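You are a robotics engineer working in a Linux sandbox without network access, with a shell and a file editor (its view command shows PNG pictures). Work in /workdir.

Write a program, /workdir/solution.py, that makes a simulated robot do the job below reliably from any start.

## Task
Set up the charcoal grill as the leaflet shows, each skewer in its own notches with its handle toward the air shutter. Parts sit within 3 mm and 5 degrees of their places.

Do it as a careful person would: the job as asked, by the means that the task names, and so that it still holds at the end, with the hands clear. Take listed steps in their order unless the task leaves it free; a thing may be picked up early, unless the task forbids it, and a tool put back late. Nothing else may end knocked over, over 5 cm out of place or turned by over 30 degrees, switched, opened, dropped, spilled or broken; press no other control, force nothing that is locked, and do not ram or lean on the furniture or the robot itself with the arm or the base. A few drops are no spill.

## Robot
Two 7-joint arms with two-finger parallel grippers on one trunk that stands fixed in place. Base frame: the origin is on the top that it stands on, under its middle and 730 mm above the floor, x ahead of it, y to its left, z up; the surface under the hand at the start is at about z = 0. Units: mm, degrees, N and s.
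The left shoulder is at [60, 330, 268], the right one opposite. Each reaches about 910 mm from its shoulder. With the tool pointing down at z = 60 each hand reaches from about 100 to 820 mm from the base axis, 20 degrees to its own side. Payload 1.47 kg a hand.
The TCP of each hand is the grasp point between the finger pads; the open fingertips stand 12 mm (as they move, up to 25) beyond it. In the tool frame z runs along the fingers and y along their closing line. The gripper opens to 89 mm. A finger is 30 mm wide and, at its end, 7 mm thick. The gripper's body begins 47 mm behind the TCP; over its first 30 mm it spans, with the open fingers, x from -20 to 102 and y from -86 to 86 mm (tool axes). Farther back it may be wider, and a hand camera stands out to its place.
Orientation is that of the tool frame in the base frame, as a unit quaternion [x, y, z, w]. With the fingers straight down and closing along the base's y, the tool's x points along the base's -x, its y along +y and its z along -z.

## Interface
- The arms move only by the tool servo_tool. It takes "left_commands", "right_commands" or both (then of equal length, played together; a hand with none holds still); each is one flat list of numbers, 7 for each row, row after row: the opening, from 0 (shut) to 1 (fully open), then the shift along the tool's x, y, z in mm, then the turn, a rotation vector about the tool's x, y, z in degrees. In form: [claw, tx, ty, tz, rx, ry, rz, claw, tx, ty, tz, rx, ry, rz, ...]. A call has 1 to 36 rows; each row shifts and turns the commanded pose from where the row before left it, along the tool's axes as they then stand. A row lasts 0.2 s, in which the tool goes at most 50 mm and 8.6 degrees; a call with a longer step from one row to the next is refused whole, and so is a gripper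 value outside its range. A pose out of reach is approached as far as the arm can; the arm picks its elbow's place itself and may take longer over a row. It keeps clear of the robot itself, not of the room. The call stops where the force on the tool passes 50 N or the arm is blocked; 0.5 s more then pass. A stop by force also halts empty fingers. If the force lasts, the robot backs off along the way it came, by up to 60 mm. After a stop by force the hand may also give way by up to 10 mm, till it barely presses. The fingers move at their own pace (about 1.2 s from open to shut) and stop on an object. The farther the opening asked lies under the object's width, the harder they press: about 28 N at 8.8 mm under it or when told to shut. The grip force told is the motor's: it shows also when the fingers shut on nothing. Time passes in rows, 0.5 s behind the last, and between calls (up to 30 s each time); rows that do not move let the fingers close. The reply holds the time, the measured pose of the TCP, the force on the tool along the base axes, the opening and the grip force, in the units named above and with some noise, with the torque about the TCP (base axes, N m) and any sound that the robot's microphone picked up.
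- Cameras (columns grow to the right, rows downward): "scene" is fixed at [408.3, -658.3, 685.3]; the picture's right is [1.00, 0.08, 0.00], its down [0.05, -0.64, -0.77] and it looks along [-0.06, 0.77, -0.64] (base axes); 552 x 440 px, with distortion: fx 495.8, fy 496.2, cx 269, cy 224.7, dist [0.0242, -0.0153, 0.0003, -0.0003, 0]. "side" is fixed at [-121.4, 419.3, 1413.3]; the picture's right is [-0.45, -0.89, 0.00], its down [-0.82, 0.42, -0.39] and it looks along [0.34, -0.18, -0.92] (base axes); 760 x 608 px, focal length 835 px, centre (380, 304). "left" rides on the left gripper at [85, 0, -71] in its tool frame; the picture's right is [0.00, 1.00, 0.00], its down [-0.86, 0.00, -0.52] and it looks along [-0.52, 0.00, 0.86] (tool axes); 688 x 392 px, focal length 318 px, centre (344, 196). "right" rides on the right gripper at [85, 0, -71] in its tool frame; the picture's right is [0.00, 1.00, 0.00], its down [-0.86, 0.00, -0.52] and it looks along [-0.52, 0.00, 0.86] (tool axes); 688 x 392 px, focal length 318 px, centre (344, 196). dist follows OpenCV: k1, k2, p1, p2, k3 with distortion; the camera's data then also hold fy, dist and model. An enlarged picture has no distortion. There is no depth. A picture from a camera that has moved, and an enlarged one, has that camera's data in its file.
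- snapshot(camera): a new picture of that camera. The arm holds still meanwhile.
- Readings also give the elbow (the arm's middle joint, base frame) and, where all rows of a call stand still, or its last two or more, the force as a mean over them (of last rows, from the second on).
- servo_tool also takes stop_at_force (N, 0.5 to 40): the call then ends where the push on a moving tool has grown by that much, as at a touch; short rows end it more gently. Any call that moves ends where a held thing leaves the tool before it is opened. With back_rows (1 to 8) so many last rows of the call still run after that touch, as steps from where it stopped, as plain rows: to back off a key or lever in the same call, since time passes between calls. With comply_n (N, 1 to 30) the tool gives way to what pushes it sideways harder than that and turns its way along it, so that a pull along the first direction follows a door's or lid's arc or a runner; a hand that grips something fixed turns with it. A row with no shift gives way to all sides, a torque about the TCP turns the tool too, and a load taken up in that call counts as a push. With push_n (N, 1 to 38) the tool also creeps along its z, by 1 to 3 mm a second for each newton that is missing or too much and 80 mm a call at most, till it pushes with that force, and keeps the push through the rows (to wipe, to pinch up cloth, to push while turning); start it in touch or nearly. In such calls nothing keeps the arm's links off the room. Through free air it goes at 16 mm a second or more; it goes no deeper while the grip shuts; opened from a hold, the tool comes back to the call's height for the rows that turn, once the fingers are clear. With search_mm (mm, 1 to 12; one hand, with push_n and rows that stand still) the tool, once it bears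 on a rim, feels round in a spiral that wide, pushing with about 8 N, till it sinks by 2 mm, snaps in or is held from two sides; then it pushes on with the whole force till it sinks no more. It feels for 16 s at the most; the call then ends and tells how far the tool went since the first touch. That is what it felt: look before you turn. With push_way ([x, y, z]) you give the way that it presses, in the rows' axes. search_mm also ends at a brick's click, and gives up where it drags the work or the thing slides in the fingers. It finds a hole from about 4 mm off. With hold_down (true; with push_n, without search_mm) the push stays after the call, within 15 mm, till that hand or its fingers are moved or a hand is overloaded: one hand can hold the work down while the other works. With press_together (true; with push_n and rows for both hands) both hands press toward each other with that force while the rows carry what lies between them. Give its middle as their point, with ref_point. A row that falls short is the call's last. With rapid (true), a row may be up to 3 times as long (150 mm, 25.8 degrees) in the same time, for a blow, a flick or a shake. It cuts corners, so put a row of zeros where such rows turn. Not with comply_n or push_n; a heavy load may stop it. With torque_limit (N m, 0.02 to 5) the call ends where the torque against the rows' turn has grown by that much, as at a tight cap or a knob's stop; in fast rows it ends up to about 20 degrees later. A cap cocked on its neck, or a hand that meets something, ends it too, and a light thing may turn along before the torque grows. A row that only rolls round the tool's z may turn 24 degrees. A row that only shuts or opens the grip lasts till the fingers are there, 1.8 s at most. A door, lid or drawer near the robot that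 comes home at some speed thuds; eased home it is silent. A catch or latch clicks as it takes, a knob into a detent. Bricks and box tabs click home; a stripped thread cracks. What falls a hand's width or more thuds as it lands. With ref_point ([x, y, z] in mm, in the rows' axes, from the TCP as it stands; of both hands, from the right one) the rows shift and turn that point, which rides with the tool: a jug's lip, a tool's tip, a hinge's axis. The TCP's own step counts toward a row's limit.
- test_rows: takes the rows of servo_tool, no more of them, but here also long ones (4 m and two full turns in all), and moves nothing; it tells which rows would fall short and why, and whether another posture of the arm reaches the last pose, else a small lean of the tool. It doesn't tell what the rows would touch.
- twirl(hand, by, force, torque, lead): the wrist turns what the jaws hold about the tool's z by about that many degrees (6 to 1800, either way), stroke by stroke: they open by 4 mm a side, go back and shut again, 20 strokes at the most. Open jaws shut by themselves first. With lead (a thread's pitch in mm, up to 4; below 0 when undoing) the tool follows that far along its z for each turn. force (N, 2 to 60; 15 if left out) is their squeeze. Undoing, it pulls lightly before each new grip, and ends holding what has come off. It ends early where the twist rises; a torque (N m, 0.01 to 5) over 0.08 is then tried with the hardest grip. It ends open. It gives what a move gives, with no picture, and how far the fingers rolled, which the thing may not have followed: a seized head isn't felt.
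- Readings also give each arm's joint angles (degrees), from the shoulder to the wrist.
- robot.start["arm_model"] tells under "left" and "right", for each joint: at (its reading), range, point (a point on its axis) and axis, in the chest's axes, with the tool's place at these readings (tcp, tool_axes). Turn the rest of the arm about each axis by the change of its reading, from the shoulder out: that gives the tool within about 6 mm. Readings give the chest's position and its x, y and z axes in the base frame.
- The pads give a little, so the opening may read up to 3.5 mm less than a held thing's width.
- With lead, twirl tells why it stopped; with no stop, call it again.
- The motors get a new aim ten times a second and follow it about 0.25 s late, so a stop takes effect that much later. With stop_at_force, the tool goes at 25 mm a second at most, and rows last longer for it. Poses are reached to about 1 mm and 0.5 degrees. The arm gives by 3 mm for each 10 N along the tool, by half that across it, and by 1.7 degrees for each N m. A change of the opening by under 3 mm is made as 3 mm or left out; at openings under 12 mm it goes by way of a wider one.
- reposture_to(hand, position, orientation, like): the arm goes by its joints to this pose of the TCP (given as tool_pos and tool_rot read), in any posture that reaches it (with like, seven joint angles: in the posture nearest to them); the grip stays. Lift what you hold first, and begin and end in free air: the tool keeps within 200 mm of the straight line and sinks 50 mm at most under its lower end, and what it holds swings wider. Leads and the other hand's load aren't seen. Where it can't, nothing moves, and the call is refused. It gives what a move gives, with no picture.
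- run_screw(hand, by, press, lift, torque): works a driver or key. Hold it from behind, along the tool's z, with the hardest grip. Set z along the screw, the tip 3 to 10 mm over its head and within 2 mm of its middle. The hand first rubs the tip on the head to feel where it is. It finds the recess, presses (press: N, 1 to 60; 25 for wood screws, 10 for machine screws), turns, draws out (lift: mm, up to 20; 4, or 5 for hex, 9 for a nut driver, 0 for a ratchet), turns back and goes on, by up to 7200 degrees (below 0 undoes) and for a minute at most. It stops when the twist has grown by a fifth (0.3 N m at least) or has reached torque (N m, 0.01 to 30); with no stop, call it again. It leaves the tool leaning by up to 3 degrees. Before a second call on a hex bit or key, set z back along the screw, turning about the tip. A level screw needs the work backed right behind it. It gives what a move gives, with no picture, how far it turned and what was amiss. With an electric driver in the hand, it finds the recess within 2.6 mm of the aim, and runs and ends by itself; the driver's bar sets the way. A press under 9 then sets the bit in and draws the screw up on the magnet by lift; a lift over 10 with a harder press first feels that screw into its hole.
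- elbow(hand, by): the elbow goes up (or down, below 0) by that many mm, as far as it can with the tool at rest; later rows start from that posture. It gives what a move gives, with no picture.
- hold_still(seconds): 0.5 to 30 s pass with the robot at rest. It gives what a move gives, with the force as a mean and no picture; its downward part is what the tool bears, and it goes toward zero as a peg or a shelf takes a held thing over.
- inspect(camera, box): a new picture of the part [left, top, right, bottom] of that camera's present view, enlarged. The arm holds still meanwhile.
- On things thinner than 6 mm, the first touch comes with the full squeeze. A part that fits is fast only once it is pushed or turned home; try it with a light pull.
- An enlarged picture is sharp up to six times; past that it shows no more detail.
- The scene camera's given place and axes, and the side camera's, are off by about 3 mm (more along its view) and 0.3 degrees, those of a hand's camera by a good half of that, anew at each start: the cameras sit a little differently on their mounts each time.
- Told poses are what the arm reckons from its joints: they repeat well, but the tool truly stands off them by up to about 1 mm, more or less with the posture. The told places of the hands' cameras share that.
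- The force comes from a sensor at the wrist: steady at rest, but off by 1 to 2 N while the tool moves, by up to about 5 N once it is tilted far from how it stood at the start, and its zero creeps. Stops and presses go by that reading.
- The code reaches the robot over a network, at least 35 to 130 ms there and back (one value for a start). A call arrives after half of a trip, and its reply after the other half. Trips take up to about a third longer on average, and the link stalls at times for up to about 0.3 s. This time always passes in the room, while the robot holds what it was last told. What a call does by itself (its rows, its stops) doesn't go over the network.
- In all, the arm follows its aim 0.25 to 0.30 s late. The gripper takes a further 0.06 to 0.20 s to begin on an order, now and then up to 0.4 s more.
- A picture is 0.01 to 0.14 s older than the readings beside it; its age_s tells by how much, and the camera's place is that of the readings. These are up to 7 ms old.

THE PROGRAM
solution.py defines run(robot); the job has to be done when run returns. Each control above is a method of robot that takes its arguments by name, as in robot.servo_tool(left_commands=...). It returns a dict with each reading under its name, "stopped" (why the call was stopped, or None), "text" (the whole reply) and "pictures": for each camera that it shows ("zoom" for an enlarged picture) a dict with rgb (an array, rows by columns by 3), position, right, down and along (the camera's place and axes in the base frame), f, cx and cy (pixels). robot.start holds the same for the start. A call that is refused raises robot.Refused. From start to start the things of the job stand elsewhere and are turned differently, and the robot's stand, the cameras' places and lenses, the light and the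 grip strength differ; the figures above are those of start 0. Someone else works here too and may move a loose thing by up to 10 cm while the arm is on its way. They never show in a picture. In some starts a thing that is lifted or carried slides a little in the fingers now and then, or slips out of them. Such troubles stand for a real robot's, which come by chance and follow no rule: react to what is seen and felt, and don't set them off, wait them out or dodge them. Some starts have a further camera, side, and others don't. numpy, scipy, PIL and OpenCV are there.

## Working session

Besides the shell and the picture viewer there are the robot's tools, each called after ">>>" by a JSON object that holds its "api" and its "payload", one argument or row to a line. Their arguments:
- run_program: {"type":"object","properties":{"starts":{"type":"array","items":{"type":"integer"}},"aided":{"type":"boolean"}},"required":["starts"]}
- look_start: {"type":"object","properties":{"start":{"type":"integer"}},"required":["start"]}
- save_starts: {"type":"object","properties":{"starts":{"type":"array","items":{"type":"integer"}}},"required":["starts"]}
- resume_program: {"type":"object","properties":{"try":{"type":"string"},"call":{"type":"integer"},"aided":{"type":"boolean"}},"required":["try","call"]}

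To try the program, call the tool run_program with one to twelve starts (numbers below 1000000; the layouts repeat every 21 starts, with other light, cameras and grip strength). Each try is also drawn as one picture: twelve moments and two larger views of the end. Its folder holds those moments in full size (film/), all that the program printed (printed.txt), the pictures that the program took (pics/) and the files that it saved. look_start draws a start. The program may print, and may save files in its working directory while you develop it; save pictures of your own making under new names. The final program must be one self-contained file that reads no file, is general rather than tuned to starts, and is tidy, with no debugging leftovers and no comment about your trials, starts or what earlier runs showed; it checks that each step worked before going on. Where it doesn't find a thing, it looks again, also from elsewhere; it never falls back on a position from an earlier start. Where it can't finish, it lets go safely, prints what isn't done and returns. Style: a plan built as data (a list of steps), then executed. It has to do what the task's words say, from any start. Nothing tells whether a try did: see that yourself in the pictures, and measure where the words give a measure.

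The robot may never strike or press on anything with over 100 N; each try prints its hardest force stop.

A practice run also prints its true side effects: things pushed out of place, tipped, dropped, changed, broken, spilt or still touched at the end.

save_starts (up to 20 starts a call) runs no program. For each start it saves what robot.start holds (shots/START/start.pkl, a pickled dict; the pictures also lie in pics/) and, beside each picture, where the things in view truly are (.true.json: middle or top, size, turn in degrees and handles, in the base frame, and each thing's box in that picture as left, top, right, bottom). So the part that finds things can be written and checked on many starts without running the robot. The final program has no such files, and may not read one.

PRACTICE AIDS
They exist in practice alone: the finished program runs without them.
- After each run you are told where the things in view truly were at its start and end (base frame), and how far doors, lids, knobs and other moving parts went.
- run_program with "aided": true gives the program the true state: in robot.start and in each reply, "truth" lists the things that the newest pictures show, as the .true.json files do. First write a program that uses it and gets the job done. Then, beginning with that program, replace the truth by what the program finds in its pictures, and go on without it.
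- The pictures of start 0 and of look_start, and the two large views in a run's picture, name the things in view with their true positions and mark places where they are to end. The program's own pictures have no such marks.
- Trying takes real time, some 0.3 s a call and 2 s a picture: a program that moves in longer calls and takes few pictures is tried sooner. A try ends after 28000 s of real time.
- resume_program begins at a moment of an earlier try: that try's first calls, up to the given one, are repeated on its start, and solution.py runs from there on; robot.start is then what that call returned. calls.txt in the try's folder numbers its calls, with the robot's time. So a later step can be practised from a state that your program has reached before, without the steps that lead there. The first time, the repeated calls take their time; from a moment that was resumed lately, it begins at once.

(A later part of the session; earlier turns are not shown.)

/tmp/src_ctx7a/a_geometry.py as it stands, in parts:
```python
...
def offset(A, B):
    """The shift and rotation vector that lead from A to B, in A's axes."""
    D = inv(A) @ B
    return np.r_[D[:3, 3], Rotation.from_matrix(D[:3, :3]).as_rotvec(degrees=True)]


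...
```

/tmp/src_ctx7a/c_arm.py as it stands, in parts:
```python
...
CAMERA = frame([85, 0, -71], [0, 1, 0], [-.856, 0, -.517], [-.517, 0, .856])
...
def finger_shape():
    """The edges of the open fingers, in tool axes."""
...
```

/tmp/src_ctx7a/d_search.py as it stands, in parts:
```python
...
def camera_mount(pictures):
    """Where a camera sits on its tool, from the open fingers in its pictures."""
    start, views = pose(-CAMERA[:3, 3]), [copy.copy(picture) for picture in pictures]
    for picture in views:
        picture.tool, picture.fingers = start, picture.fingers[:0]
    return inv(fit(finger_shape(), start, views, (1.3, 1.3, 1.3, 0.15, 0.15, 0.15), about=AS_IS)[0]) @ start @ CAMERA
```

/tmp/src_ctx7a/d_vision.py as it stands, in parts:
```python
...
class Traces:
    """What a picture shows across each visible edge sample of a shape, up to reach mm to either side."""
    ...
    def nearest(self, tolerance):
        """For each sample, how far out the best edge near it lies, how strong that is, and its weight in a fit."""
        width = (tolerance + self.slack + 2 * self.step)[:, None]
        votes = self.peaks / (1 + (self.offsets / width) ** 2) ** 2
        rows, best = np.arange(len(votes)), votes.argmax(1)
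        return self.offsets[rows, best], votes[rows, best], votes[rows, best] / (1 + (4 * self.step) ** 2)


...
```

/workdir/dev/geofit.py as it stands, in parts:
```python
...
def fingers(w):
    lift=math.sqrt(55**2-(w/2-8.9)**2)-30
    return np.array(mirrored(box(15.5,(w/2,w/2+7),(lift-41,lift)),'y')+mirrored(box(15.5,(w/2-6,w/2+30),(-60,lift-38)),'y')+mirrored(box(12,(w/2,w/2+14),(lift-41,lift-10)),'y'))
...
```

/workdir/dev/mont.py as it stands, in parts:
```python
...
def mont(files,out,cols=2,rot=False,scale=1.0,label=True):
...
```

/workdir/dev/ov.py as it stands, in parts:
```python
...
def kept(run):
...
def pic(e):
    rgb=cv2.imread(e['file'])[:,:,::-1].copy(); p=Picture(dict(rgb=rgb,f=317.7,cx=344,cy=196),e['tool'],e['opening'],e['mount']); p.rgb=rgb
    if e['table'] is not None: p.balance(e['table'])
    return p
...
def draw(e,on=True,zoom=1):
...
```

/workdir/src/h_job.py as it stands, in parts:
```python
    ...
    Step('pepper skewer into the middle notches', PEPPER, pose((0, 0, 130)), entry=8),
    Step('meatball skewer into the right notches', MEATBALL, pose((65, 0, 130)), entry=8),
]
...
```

```bash
cd /workdir; cat src/c_things.py; cat src/a_geometry.py
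```

```text
# ---------------------------------------------------------------- the things of the job

def front_panel(x0, x1, z0, z1):
    """The edges of a label or an opening on the grill's front wall."""
    corners = np.array([(x0, -67.8, z0), (x1, -67.8, z0), (x1, -67.8, z1), (x0, -67.8, z1)])
    return np.vstack([edge(corners[i - 1], corners[i], (-Y, out)) for i, out in enumerate((-X, -Z, X, Z))])


def grill_shape():
    walls = mirrored(box(135, (49.4, 67.5), (14, 112.2), 1.5), 'y') + mirrored(box((116.8, 135), 52, (14, 112.2), 1.5), 'x')
    ledges = mirrored(box((102.7, 119), 52, (35, 66), 1.5), 'x')
    brackets = [b for x, y in (((108, 126), (51, 55.1)), ((108, 126), (62, 66.1)), ((126, 131.5), (51, 66.1)))
                for b in mirrored(box(x, y, (112.2, 122.6), 1), 'xy')]
    guides = mirrored(box((23.8, 37.1), (-76.2, -72.5), (14, 62), 1), 'x') + mirrored(box((32.8, 37.1), (-72.5, -67.5), (14, 62), 1), 'x')
    return Shape(('clay', walls + ledges + [box(119, 52, (14, 35))]), ('umber', [box(150, (-90, 82), (3, 14), 1.5)]),
                 ('steel', brackets + guides), ('iron', [], front_panel(-21, 21, 37.8, 59.2)),
                 ('white', [], front_panel(58, 118, 41.3, 92.3), front_panel(-118, -58, 41.3, 92.3)))


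def grate_shape():
    slits = [edge(np.array([x + 2.6 * side, y0, 6]), np.array([x + 2.6 * side, y1, 6]), (Z, -side * X), spacing=15)
             for x in np.linspace(-106.8, 106.8, 20) for side in (1, -1) for y0, y1 in ((-40, -22), (-10, 10), (22, 40))
             if abs(x) > 10]
    return Shape(('iron', [box(114.8, 47.4, (0, 6), 0.8), box(7, 8, (6, 32), 1)] + mirrored(box(109, (16, 20), (6, 11), 0.8), 'y')),
                 ('iron', [], *slits))


def rail_shape():
    notch = ((6.4, 24), (2.6, 20), (2.6, 16), (-2.6, 16), (-2.6, 20), (-6.4, 24))
    corners = [(-125, 0), (125, 0), (125, 24), *((at + x, z) for at in (65, 0, -65) for x, z in notch), (-125, 24)]
    teeth = mirrored(box((5, 60), 3, (16, 24), 0.4), 'x') + mirrored(box((70, 125), 3, (16, 24), 0.4), 'x')
    return Shape(('steel', teeth + [box(125, 3, (0, 16), 0.4)], prism(corners, (-3, 3), 0.4)))


def charcoal_shape():
    turns = np.radians(np.arange(22.5, 360, 45))
    return Shape(('coal', [box(13, 42, 13, 9)], prism(14.07 * np.c_[np.cos(turns), np.sin(turns)], (-42.2, 42.2), 3)),
                 bulk=[box(8, 40.5, 8)])


def skewer_shape(food, middles, radius, half_length, *between):
    pieces = [box(radius, (y - half_length, y + half_length), radius, min(radius, half_length) - 0.3) for y in middles]
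    return Shape((food, pieces), ('bamboo', [box(1.7, (-100, 72), 1.7, 0.6)]), *between, bulk=[box(6, 40, 6)])


def leaflet_shape():
    """The leaflet's board; only its lower part is looked for."""
    foot, rise = 210 * X, 180 * Y
    edges = edge(-foot, foot, (Z, -Y)), edge(foot, foot + rise, (Z, X)), edge(-foot, rise - foot, (Z, -X))
    return Shape(('white', [box(210, (0, 180), (-3, 0))], *edges), bulk=[box(209.5, (1, 300), (-58, -0.5))])


def slotted_shape(length, height, floor, lands):
    width = lands[-1][1]
    return Shape(('wood', [box(length, y, (floor, height), 0.8) for y in lands] + [box(length, width, (0, floor), 0.8)]),
                 bulk=[box(length - 1, width - 1, (-30, 1))])


@dataclass(eq=False)
class Grasp:
    tool: np.ndarray                # the tool's pose in the thing's frame
    width: float                    # of the thing between the fingers
    cost: float
    soft: bool = False              # it must be held lightly
    successors: tuple = ()          # the grasps by which the other hand has to take it over
    deep: bool = False              # the fingers feel their way down to the ground before they shut

    @property
    def opening(self):
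        return min(self.width + 11, FULL_OPENING) if self.width else 0.0


def grasps(tips, closings, width, cost=0.0, rolls=(0,), tilts=(0, 15, -15, 30, -30), axis=0.0, **more):
    """Grasps from above with the fingertips at a point.

    They are tilted about the closing line without reaching deeper, and rolled about a level axis at the given height."""
    return [Grasp(frame((*tips[:2], axis), np.cross(Z, closing), closing, -Z) @ pose(x=roll)
                  @ pose((axis - tips[2] - 14 * math.sin(math.radians(abs(tilt)))) * Z, y=tilt) @ pose(-fingertip(width) * Z),
                  width, cost + (tilt / 25) ** 2, **more)
            for closing in closings for roll in rolls for tilt in tilts]


def when_lying(rest, holds):
    """Grasps that were laid out over a thing lying as rest, in the thing's own frame."""
    return [replace(grasp, tool=inv(rest) @ grasp.tool) for grasp in holds]


def pinches(point, turn, thickness):
    """Grasps by the faces at a point of a flat thing's rim, which is on top once the thing is turned so far about y."""
    holds = grasps((0, 0, -12), [Y, -Y], thickness, ASIDE, tilts=(0, 25, -25)) + grasps((0, 0, -6), [Y, -Y], thickness, ASIDE + 6, tilts=(0,))
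    return when_lying(pose(y=turn) @ inv(pose(point)), holds)


@dataclass(eq=False)
class Kind:
    shape: Shape
    rests: tuple = (AS_IS,)         # how it may lie on a flat surface
    twins: tuple = (AS_IS,)         # poses in which it looks and works the same
    wobble: tuple = (0.1, 0.1)      # likely tilt about x and y of that surface, degrees
    levels: tuple = ()              # heights at which other things may lie on it
    grasps: tuple = ()
    spills: tuple = ()              # how else it may lie after a fall
    round: bool = False             # it looks the same however it has rolled about y
    play: float = 2.0               # how far it is likely to turn between the fingers, degrees

    @property
    def sides(self):
        return self.rests[:1] + self.spills

    @cached_property
    def leans(self):
        """How it may stand against something, steeply tilted from its flattest side."""
        leans, side = [], self.sides[-1]
        for axis, way in itertools.product((0,) if self.round else (0, 1), (1, -1)):
            length = np.ptp(apply(side, self.shape.points)[:, 1 - axis])
            for tilt in np.arange(38, 91 if self.round else 160, np.clip(1100 / length, 12, 20)):
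                T = pose((0, 0, 0), *np.roll((way * tilt, 0), axis)) @ side
                if all(norm(T[2, :3] - (U @ twin)[2, :3]) > 0.15 for U in (*self.sides, *leans) for twin in self.twins):
                    leans.append(self.grounded(T))
        return leans

    def tilt(self, T):
        """By how many degrees a pose is off lying on the nearest side."""
        return math.degrees(math.acos(min(max(T[2, :3] @ (side @ twin)[2, :3] for side in self.sides for twin in self.twins), 1)))

    def grounded(self, T):
        """The pose, turned as T, in which the thing touches the ground and has its middle over the origin."""
        return pose(-np.r_[apply(T, self.shape.middle)[:2], apply(T, self.shape.points)[:, 2].min()]) @ T

    @property
    def tall(self):
        return np.ptp(self.shape.points, axis=0).min() > 45

    @property
    def radius(self):
        return norm(self.shape.points, axis=1).max()


@dataclass(eq=False)
class Thing:
    name: str
    kind: Kind
    pose: np.ndarray                # where it was last seen
    seated: bool = False            # it has been put into the grill
    fallen: bool = False            # it may lie on any side, and on anything

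    @property
    def middle(self):
        return apply(self.pose, self.kind.shape.middle)


def solids(things):
    """The things as obstacles and screens."""
    return [(thing.pose, thing.kind.shape.cores) for thing in things]


def skewer_kind(shape, holds):
    return Kind(shape, tuple(pose((0, 0, 13), x=tilt) for tilt in (0, 10, -10)), wobble=(3, 0.01), grasps=holds, round=True)


def stick_grasps():
    """A firm skewer is held by its bare stick: best by the handle, with the camera over the food."""
    holds = grasps((0, -82, -6), [X], 3.4) + grasps((0, -92, -6), [X], 3.4, 2)
    for y in (-85, -66, 64):
        holds += grasps((0, y, -6), [X, -X], 3.4, ASIDE) + grasps((0, y, -4), [X, -X], 3.4, ASIDE + 2, (25, -25))
    return holds


def soft_grasps():
    """Soft meat is crushed wherever the skewer is pinched hard, so two balls are held with about 1 N."""
    return [g for y in (-15, 15) for z, cost, rolls in ((-7, 0, [0]), (-6, ASIDE, [12, -12]), (-3, ASIDE + 2, [22, -22]))
            for g in grasps((0, y, z), [X, -X], 25, cost, rolls, soft=True)]


def charcoal_grasps():
    """A stick is held round its middle. Beside a wall it is taken aslant or by its ends."""
    holds = grasps((0, 0, -5), [X, -X], 26) + grasps((0, 0, -3), [X, -X], 27, ASIDE, (15, -15, 25, -25, 38, -38))
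    for x, (z, cost) in itertools.product((0, 6, -6), ((-5, 5), (2, 8))):
        holds += grasps((x, 0, z), [Y, -Y], 84, ASIDE + cost)
    return holds


def shutter_kind():
    """The shutter is held by its side edges: best from behind and so high up that its foot can enter the guides.

    One that lies on its back is taken by its knob and passed to the other hand."""
    knob_down, knob_up = pose((0, 44, 1.4), x=72.8), pose((0, -46, 1.5), x=-90)
    behind = tuple(Grasp(frame(corner, -Y, -X, -Z) @ pose(y=lean) @ pose((15.5, 0, -fingertip(64))), 64, ((lean - 44) / 7) ** 2)
                   for lean, corner in ((42, (0, -3, 68)), (50, (0, -5.5, 66)), (58, (0, -9, 65))))
    holds = [*behind, *when_lying(knob_up, grasps((0, 35, 12), [X, -X], 14, tilts=(0,), successors=behind)),
             *when_lying(knob_up, grasps((0, 35, 10), [X, -X], 14, ASIDE) + grasps((0, 35.4, 10), [Y, -Y], 18, ASIDE))]
    for y, z, cost, rolls in ((-36, 10, 0, [0]), (-15, 5, 0, [0]), (5, 3.5, 0, [0]), (22, 3, 2, [0]), (-25, 11, 3, [10, -10])):
        holds += when_lying(knob_down, grasps((0, y, z), [X, -X], 64, ASIDE + cost, rolls, axis=21))
    for x, z, turn in ((24, 92, 0), (-24, 92, 0), (0, 0, 180), (-32, 40, 90), (32, 40, -90)):
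        holds += pinches((x, 0, z), turn, 3)
    return Kind(Shape(('polished', [box(32, 1.5, (0, 92), 0.4)]), ('meat', [box(7, (-24, -1.5), (72.4, 90.4), 1.5)])),
                (knob_down,), wobble=(1, 1), grasps=holds, spills=(knob_up,), play=0.5)


def rail_kind():
    """A rail is held by its faces. One that lies flat is taken by its edges and passed to the other hand."""
    flat = pose((0, -12, 3), x=-90)
    holds = [g for x in (0, 30, -30) for g in grasps((x, 0, 12), [Y, -Y], 6, abs(x) / 20)]
    for way in (1, -1):
        successors = tuple(grasps((-45 * way, 0, 10), [way * Y], 6, tilts=(0, -15)))
        holds += when_lying(flat, grasps((42 * way, 0, 3.5), [-way * Y], 24, tilts=(0,), successors=successors, deep=True))
    for x in (0, 30, -30, 85, -85):
        holds += when_lying(flat, grasps((x, 0, 3.5), [Y, -Y], 24, ASIDE + abs(x) / 10, tilts=(0,), deep=True))
    for x, (z, turn) in itertools.product((30, -30, 100, -100), ((24, 0), (0, 180))):
        holds += pinches((x, 0, z), turn, 6)
    return Kind(rail_shape(), twins=BOTH_WAYS, wobble=(0.5, 0.2), grasps=holds, spills=(flat,))


ASIDE = 20      # the cost of a grasp that serves only to lay a thing out in the open
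BOTH_WAYS = (AS_IS, HALF_TURN)
GRILL = Kind(grill_shape())
LEAFLET = Kind(leaflet_shape(), (pose((0, 0, 5), x=60),))
HOLDER = Kind(slotted_shape(125, 17, 8, ((-45, -27.6), (-20.4, 20.4), (27.6, 45))), twins=BOTH_WAYS, levels=(8.5,))
STAND = Kind(slotted_shape(40, 40, 10, ((-35, -2.3), (2.3, 35))), twins=BOTH_WAYS)
PLATE = Kind(Shape(('white', [box(105, 70, (0, 9), 2)]), bulk=[box(102, 67, (-30, 1))]), twins=BOTH_WAYS, levels=(8.5,))
SHUTTER = shutter_kind()
GRATE = Kind(grate_shape(), twins=BOTH_WAYS, wobble=(0.5, 0.3),
             grasps=grasps((0, 0, 13), [X, -X], 14) + grasps((0, 0, 15), [Y, -Y], 16, cost=0.5))
CHARCOAL = Kind(charcoal_shape(), (pose((0, 0, 13)),), BOTH_WAYS, (1, 0.01), grasps=charcoal_grasps(), round=True)
RAIL = rail_kind()
LEEK = ('leek', mirrored(box(11, (10.5, 24.5), 7, 6.5), 'y'), np.zeros((0, 13)))
CHICKEN = skewer_kind(skewer_shape('chicken', (-35.2, 0, 35.2), 13.1, 10.6, LEEK), stick_grasps())
PEPPER = skewer_kind(skewer_shape('pepper', (-33.8, -11.3, 11.3, 33.8), 13, 11.5), stick_grasps())
MEATBALL = skewer_kind(skewer_shape('meat', (-30.2, 0, 30.2), 12.3, 14.2), soft_grasps())
import copy
import itertools
import math
from collections import Counter
from contextlib import suppress
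from dataclasses import dataclass, replace
from functools import cached_property, lru_cache

import cv2
import numpy as np
from numpy.linalg import inv, norm
from scipy.spatial.transform import Rotation


# ---------------------------------------------------------------- geometry (mm, degrees; poses are 4 x 4)

def unit(v):
    v = np.asarray(v, float)
    return v / np.maximum(norm(v, axis=-1, keepdims=True), 1e-9)


def pose(at=(0, 0, 0), x=0.0, y=0.0, z=0.0):
    """The pose at a point, turned about the fixed x, y and z axes in that order."""
    T = np.eye(4)
    T[:3, :3] = Rotation.from_euler('xyz', [x, y, z], degrees=True).as_matrix()
    T[:3, 3] = at
    return T


X, Y, Z = np.eye(3)
AS_IS, HALF_TURN = pose(), pose(z=180)


def frame(at, *axes):
    """The pose at a point whose axes are nearest to the three given ones."""
    u, _, vt = np.linalg.svd(np.column_stack(axes))
    T = np.eye(4)
    T[:3, :3], T[:3, 3] = u @ vt, at
    return T


def nudge(step):
    """The pose made of a shift and a rotation vector in degrees."""
    T = np.eye(4)
    T[:3, :3], T[:3, 3] = Rotation.from_rotvec(step[3:], degrees=True).as_matrix(), step[:3]
    return T


def offset(A, B):
    """The shift and rotation vector that lead from A to B, in A's axes."""
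    D = inv(A) @ B
    return np.r_[D[:3, 3], Rotation.from_matrix(D[:3, :3]).as_rotvec(degrees=True)]


def raised(T, by):
    return pose((0, 0, by)) @ T


def apply(T, points):
    return np.asarray(points, float) @ np.swapaxes(T[..., :3, :3], -1, -2) + (T[:3, 3] if T.ndim == 2 else T[:, None, :3, 3])


def heading(v):
    return math.degrees(math.atan2(v[1], v[0]))


def box(x, y, z, bevel=0.0):
    """A box from its three ranges; a single number is a range to both sides of zero."""
    ranges = np.array([(-r, r) if np.isscalar(r) else sorted(r) for r in (x, y, z)], float)
    return np.r_[ranges.mean(1), np.ptp(ranges, axis=1) / 2, bevel]


def mirrored(b, axes):
    """A box together with its mirror images along the named axes."""
    signs = itertools.product(*[(1, -1) if a in axes else (1,) for a in 'xyz'])
    return [np.r_[b[:3] * s, b[3:]] for s in signs]


def distance_to(boxes, points):
    """Signed distance from each point to the nearest of the boxes."""
    q = np.abs(points[..., None, :] - boxes[:, :3]) - boxes[:, 3:6]
    return (norm(np.maximum(q, 0), axis=-1) + np.minimum(q.max(-1), 0)).min(-1)


def hidden_by(boxes, points, eye, grow=0.0):
    """Which of the points the boxes hide from the eye."""
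    ray = (eye - points)[:, None, :]
    ray = np.where(np.abs(ray) < 1e-6, 1e-6, ray)
    middle, half = (boxes[:, :3] - points[:, None, :]) / ray, (boxes[:, 3:6] + grow) / np.abs(ray)
    return (np.maximum((middle - half).max(-1), 0) < np.minimum((middle + half).min(-1), 1)).any(-1)


def surface_points(boxes, spacing):
    points = []
    for b in boxes:
        grid = np.stack(np.meshgrid(*[np.linspace(-1, 1, int(2 * h / spacing) + 2) for h in b[3:6]]), -1).reshape(-1, 3)
        points.append(b[:3] + b[3:6] * grid[np.abs(grid).max(1) > 0.999])
    return np.vstack(points)


def clearance(obstacles, points, radii=0.0, enough=40.0):
    """For each row of points, how far they all stay from the obstacles, each a pose and its boxes."""
    radii = np.broadcast_to(radii, points.shape[:2])
    middles = points.mean(1)
    spans = (norm(points - middles[:, None], axis=-1) + radii).max(1)
    least = np.full(len(points), enough)
    for T, boxes in obstacles:
        low, high = (boxes[:, :3] - boxes[:, 3:6]).min(0), (boxes[:, :3] + boxes[:, 3:6]).max(0)
        bounds, back = np.r_[(low + high) / 2, (high - low) / 2][None], inv(T)
        rows = np.flatnonzero(distance_to(bounds, apply(back, middles)) - spans < least)
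        if len(rows):
            local = apply(back, points[rows])
            gaps = distance_to(bounds, local) - radii[rows]
            near = gaps < least[rows, None]
            gaps[near] = distance_to(boxes, local[near]) - radii[rows][near]
            least[rows] = np.minimum(least[rows], gaps.min(1))
    return least


def ball_gaps(points, radii, balls, sizes):
    """For each row of points, how far they all stay from the balls."""
    return ((norm(points[:, :, None] - balls, axis=-1) - sizes).min(2) - radii).min(1)
```

```bash
cd /workdir; for r in runs/05[156]_*; do echo "$r $(awk '/choose meatball/{f=1} f' $r/log.txt | grep -E "before grasp|in hand|PLACED" | sed -E 's/^\[[0-9]+ [0-9]+s\] //; s/ \[ *-?[0-9.]+ +-?[0-9.]+ +-?[0-9.]+\]$//; s/meatball skewer into the right notches//' | awk '{if($1=="before") printf "BG %s | ", $NF; else if($1=="in") printf "IH %s %s | ", $(NF-1), $NF; else printf "%s | ", $0}')"; done | cut -c1-250
cat > dev/t_z.py <<'E'
from ov import *
ims=[]
for a in sys.argv[1:]:
    if '_' in a: K=kept(a)
    else:
        im=draw(min(K,key=lambda e:abs(e['call']-int(a.rstrip('n')))),not a.endswith('n'),2.5)
        ims.append(im[:,660:1060])
mont(ims,'v/a.png',4)
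E
dev/py dev/t_z.py 056_start139 775 779 809 832
```

```text
runs/051_start108 BG 0.46 | IH 0.27 0.28 | IH 0.29 0.29 | IH 0.29 0.28 | PLACED  [ 0.68 -0.75 -0.26 -0.18  0.01  0.23] 0.28 1.0 | 
runs/051_start109 BG 0.34 | IH 0.22 0.23 | IH 0.26 0.26 | IH 0.25 0.25 | PLACED  [ 0.3  -0.69 -0.91  0.16 -0.11  0.07] 0.4 1.0 | 
runs/051_start110 BG 0.28 | IH 0.13 0.13 | IH 0.26 0.27 | IH 0.23 0.26 | PLACED  [ 0.2  -2.15 -0.97 -0.02  0.11 -0.27] 0.39 1.0 | 
runs/051_start111 BG 0.27 | IH 0.18 0.1 | IH 0.17 0.17 | IH 0.18 0.19 | PLACED  [ 0.32 -1.74 -0.26 -0.18  0.1   0.29] 0.31 1.0 | 
runs/051_start113 BG 0.27 | IH 0.2 0.21 | IH 0.21 0.23 | IH 0.19 0.2 | PLACED  [ 0.58 -1.73 -1.15 -0.16  0.01  0.03] 0.31 1.0 | 
runs/051_start115 BG 0.25 | IH 0.17 0.17 | IH 0.14 0.15 | IH 0.14 0.14 | PLACED  [ 0.12 -1.18 -0.91 -0.07 -0.01 -0.19] 0.28 1.0 | 
runs/051_start116 BG 0.32 | IH 0.22 0.24 | IH 0.2 0.21 | IH 0.21 0.22 | PLACED  [-0.07  2.15 -0.85 -0.17  0.05 -0.26] 0.26 1.0 | 
runs/051_start117 
runs/055_start118 BG 0.29 | IH 0.11 0.12 | IH 0.25 0.26 | IH 0.23 0.24 | PLACED  [-0.06 -1.56 -0.23 -0.03  0.06  0.08] 0.35 True | 
runs/055_start119 BG 0.28 | IH 0. ] | PLACED  [-0.24 -1.02 -1.58 -0.09  0.03  0.08] 0.34 True | 
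runs/055_start120 BG 0.25 | IH 0.17 0.17 | IH 0.19 0.21 | IH 0.21 0.21 | PLACED  [ 0.61 -0.32 -1.33 -0.2  -0.03  0.15] 0.35 True | 
runs/055_start121 BG 0.24 | IH 0. ] | BG 0.3 | IH 0.36 0.37 | IH -1. ] | IH 0.23 0.26 | PLACED  [ 0.76 -0.42 -0.72  0.08 -0.06  0.18] 0.33 True | 
runs/055_start122 BG 0.21 | IH 0.18 0.16 | IH 0.2 0.22 | IH 0.18 0.19 | PLACED  [ 0.06 -0.16 -0.54 -0.08  0.05 -0.06] 0.39 True | 
runs/055_start123 BG 0.25 | IH 0.2 0.21 | IH 0.26 0.27 | IH 0.25 0.22 | PLACED  [ 0.86  0.23 -0.4   0.12 -0.08 -0.14] 0.43 True | 
runs/055_start124 BG 0.27 | IH 1. ] | IH 1. ] | IH 0.29 0.27 | PLACED  [-0.21  1.03 -0.92  0.27  0.06  0.18] 0.27 True | 
runs/055_start125 BG 0.39 | IH 0.24 0.26 | IH 0.18 0.19 | IH 0.19 0.2 | PLACED  [ 0.55  0.5  -0.85 -0.12  0.01  0.21] 0.33 True | 
runs/056_start126 BG 0.36 | IH 0.15 0.16 | IH 0.18 0.19 | IH 0.18 0.19 | PLACED  [ 0.07  0.09 -0.83  0.1   0.09  0.13] 0.35 True | 
runs/056_start127 BG 0.27 | IH 0.17 0.17 | IH 0.22 0.22 | IH 0.18 0.19 | PLACED  [-0.65 -1.5  -0.96 -0.05  0.03  0.02] 0.37 True | 
runs/056_start128 BG 0.3 | IH 0.2 0.22 | IH 0.27 0.28 | IH 0.28 0.3 | PLACED  [ 0.51 -1.75 -0.42 -0.17  0.06 -0.32] 0.33 True | 
runs/056_start129 BG 0.35 | IH 0.25 0.26 | IH 0.19 0.19 | IH 0.18 0.18 | PLACED  [ 0.4  -2.17 -0.31 -0.15  0.03  0.15] 0.27 True | 
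runs/056_start130 BG 0.32 | IH 0.24 0.24 | IH 0.29 0.29 | IH 0.3 0.3 | PLACED  [ 0.96  0.32 -1.08  0.06 -0.05 -0.16] 0.41 True | 
runs/056_start131 BG 0.29 | IH 0.15 0.15 | IH 0.29 0.29 | IH 0.26 0.27 | PLACED  [-0.29 -0.68 -0.62  0.05  0.06  0.06] 0.39 True | 
runs/056_start132 BG 0.27 | IH 0. ] | IH 0.19 0.19 | IH 0.2 0.21 | PLACED  [-0.44 -0.98 -0.58  0.23  0.07  0.08] 0.35 True | 
runs/056_start134 BG 0.22 | IH 0.19 0.18 | IH 0.15 0.22 | IH 0.14 0.21 | PLACED  [-0.85 -0.85 -0.46  0.08  0.05  0.48] 0.35 True | 
runs/056_start136 BG 0.36 | IH 0.24 0.25 | IH 0.27 0.27 | IH 0.25 0.26 | PLACED  [-0.27 -0.62 -0.09 -0.11  0.09 -0.01] 0.36 True | 
runs/056_start137 BG 0.32 | IH 0.19 0.19 | IH 0.25 0.29 | IH 0.2 0.23 | PLACED  [-0.46  1.48 -0.96  0.09 -0.03  0.08] 0.36 True | 
runs/056_start138 BG 0.35 | IH 0.25 0.25 | IH 0.31 0.29 | IH 0. ] | PLACED  [ 0.38  0.47 -1.45 -0.19 -0.01 -0.05] 0.39 True | 
runs/056_start139 BG 0.21 | IH 0.05 0.05 | IH 0.05 0.06 | IH 0.06 0.07 | PLACED  [-0.16 -2.02 -0.62  0.1   0.04  0.2 ] 0.17 True | 
```

View /workdir/v/a.png

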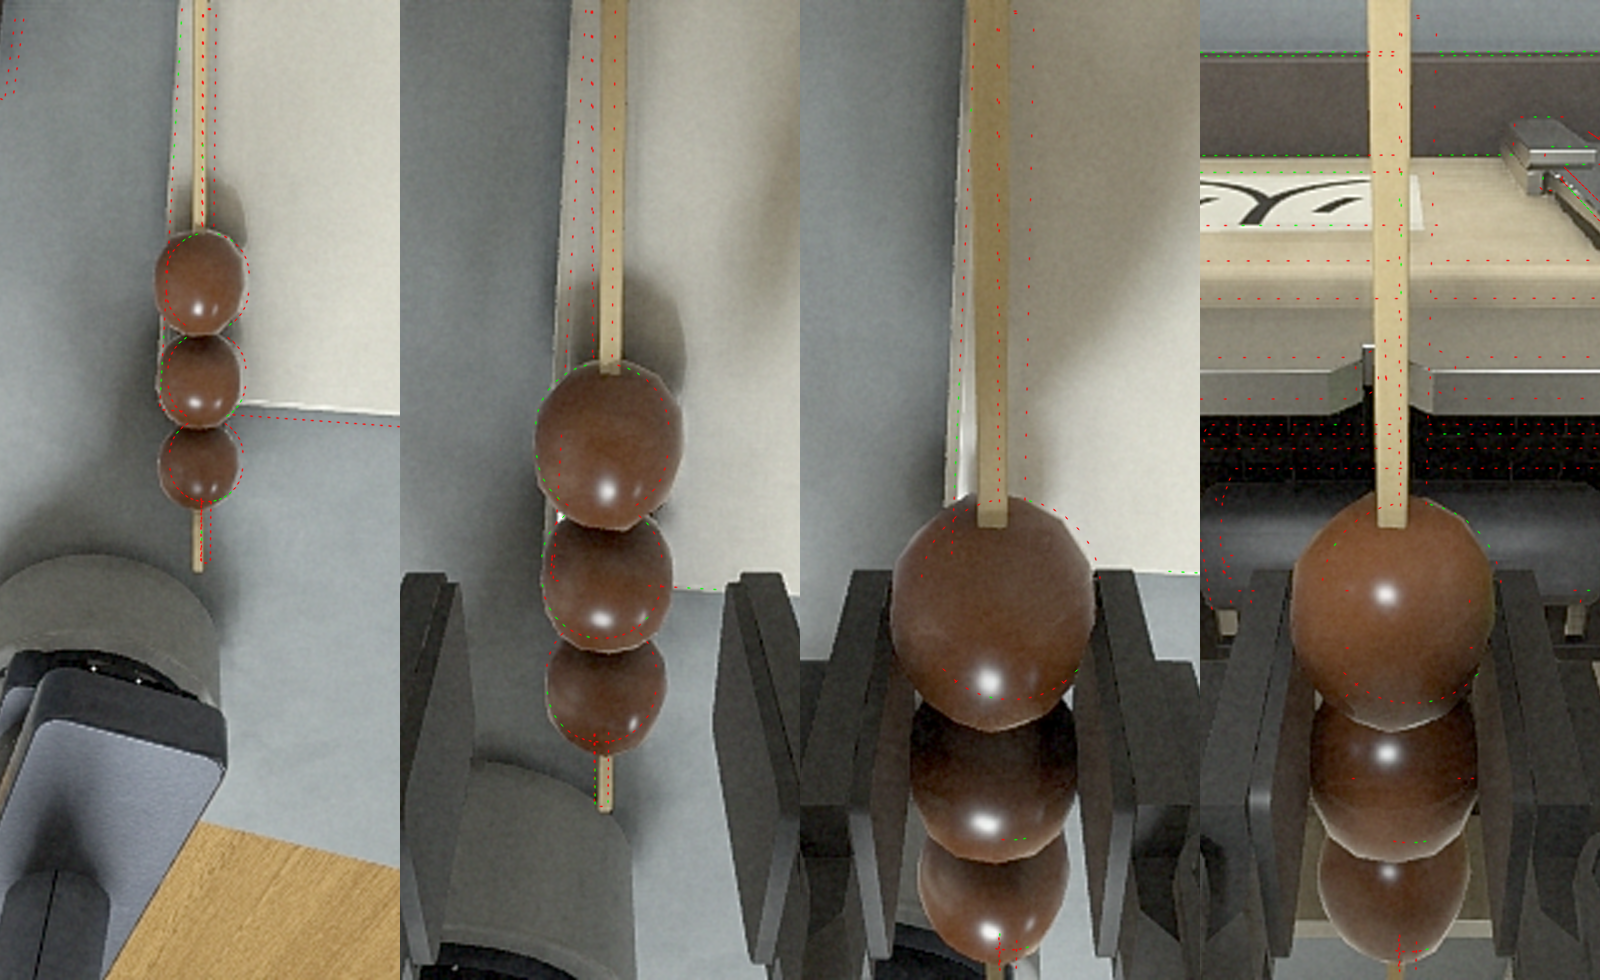

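```bash
cd /workdir; cat src/c_arm.py | sed -n 1,60p; cat > dev/t_mount2.py <<'E'
from ov import *
np.set_printoptions(precision=2,suppress=True,linewidth=200)
K=kept(sys.argv[1]); hand=sys.argv[2]
E=[e for e in K if e['hand']==hand][:5]
P=[pic(e) for e in E]
for p in P: p.mount=CAMERA
print([e['call'] for e in E],[e['opening'] for e in E])
m=camera_mount(P); print(offset(CAMERA,m))
for p in P: print(offset(CAMERA,camera_mount([p])))
ims=[]
for p in P[:4]:
    q=copy.copy(p); q.mount=m; q.tool=np.eye(4); q.fingers=q.fingers[:0]
    tr=Traces(q,finger_shape(),np.eye(4),(),2); _,v,w=tr.nearest(.4); zoom=2
    im=(255*(p.rgb[:,:,::-1]/255.)**.5).astype(np.uint8); im=cv2.resize(im,None,fx=zoom,fy=zoom,interpolation=cv2.INTER_CUBIC)
    for a,n,vv in zip((tr.pixels+.5)*zoom-.5,tr.normals,v):
        tt=n[::-1]*[1,-1]*1.2; cv2.line(im,tuple(((a-tt)*16).astype(int)),tuple(((a+tt)*16).astype(int)),(0,255,0) if vv>.2 else (0,0,255),1,cv2.LINE_AA,4)
    ims.append(im[440:])
mont(ims,'v/a.png',1)
E
dev/py dev/t_mount2.py 056_start139 right
```

```text
# ---------------------------------------------------------------- the robot's body

DOWN = pose(y=180)
CAMERA = frame([85, 0, -71], [0, 1, 0], [-.856, 0, -.517], [-.517, 0, .856])
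FULL_OPENING = 88.8
FOLDED = ((-30, 130), (-50, 140), (-10, 110), (-40, 110))       # shoulder and elbow angles that hold the hand high
PARKED = ((105, 30, 55), (120, 25, 70), (105, 0, 85), (100, -25, 115), (50, -25, 115), (35, -30, 120))    # outward turn first
EFFORT = np.array([1, 1.5, 1, 1.5, 0.7, 0.7, 0.4])              # how much a degree of each joint counts
TABLE = (np.eye(4), np.array([box(2000, 2000, (-200, 0))]))
GRIPPER = np.array([box((-60, 110), 88, (-150, 25))])           # all the room that a hand takes, in tool axes
TRUNK = (np.eye(4), np.array([box((-120, 55), 55, (0, 125)), box((-300, 30), 30, (0, 1200))]))


def fingertip(opening):
    """How far the fingertips stand beyond the TCP; they swing on 55 mm links."""
    return math.sqrt(55 ** 2 - (opening / 2 - 8.9) ** 2) - 30


def finger_boxes(opening):
    half, tip = opening / 2, fingertip(opening)
    return np.array(mirrored(box(15.5, (half, half + 7), (tip - 41, tip)), 'y')
                    + mirrored(box(12, (half, half + 14), (tip - 41, tip - 11)), 'y')
                    + mirrored(box(14, (max(half - 8, 3), half + 24), (-47, tip - 41)), 'y'))


def finger_shape():
    """The edges of the open fingers, in tool axes."""
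    rows = []
    for side in (Y, -Y):
        for start, end, normals in (((15.5, 51.8, 2), (15.5, 51.8, 8), (X, side)), ((15.5, 46.8, 9.45), (15.5, 49.9, 9.45), (X, Z)),
                                    ((-11, 44.4, 9.85), (11, 44.4, 9.85), (-side, Z)), ((7, 59.1, -19), (7, 59.1, -3), (X, side)),
                                    ((-14.15, 44.4, -22), (-14.15, 44.4, 6), (-side, -X))):
            rows.append(edge(start * (X + side + Z), end * (X + side + Z), normals, spacing=0.8))
    return Shape(('rubber', [box(2, 2, 2)], *rows))


@lru_cache(None)
def hand_points(opening):
    """Points over the gripper, in tool axes, with the room that each one needs."""
    elbow = 52 + 0.4 * opening
    body = mirrored(box(7, (40, elbow), (-80, -36 - 0.28 * opening)), 'y') + [
        box(27, 53, (-100, -46)), box(38, 53, (-150, -100)), box((-58, -30), 24, (-123, -84))]
    camera = apply(CAMERA, surface_points([box(15, 15, (-29, 0))], 15))
    fingers, rest = surface_points(finger_boxes(opening), 11), np.vstack([surface_points(body, 24), camera])
    return np.vstack([fingers, rest]), np.r_[np.zeros(len(fingers)), np.full(len(rest), 5.0)]


class Arm:
    """Kinematics of one arm, for many postures at once."""

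    def __init__(self, model, chest):
        self.reading = np.array(model['at'])
        self.low, self.high = np.array(model['range']).T
        self.points, self.axes = np.array(model['point']) + chest, unit(model['axis'])
        self.tool = frame(np.array(model['tcp']) + chest, *model['tool_axes'])
        self.shoulder, self.sense = self.points[0], np.sign(self.axes[0, 2])
        self.column = (pose(self.shoulder * [1, 1, 0]), np.array([box(64, 48, (0, 330)), box(48, 64, (0, 330))]))

[34, 38, 42, 46, 50] [88.8, 88.8, 88.8, 88.8, 88.8]
[-1.38 -1.39  1.63  0.04 -0.05 -0.  ]
[-2.35 -0.3   0.42  0.01 -0.06  0.04]
[-1.68 -1.56  0.47  0.04 -0.05  0.01]
[-1.48 -1.07  1.34  0.04 -0.05 -0.01]
[-1.41 -1.15  1.29  0.04 -0.05 -0.01]
[-1.66 -1.69  0.69  0.04 -0.05  0.  ]
```

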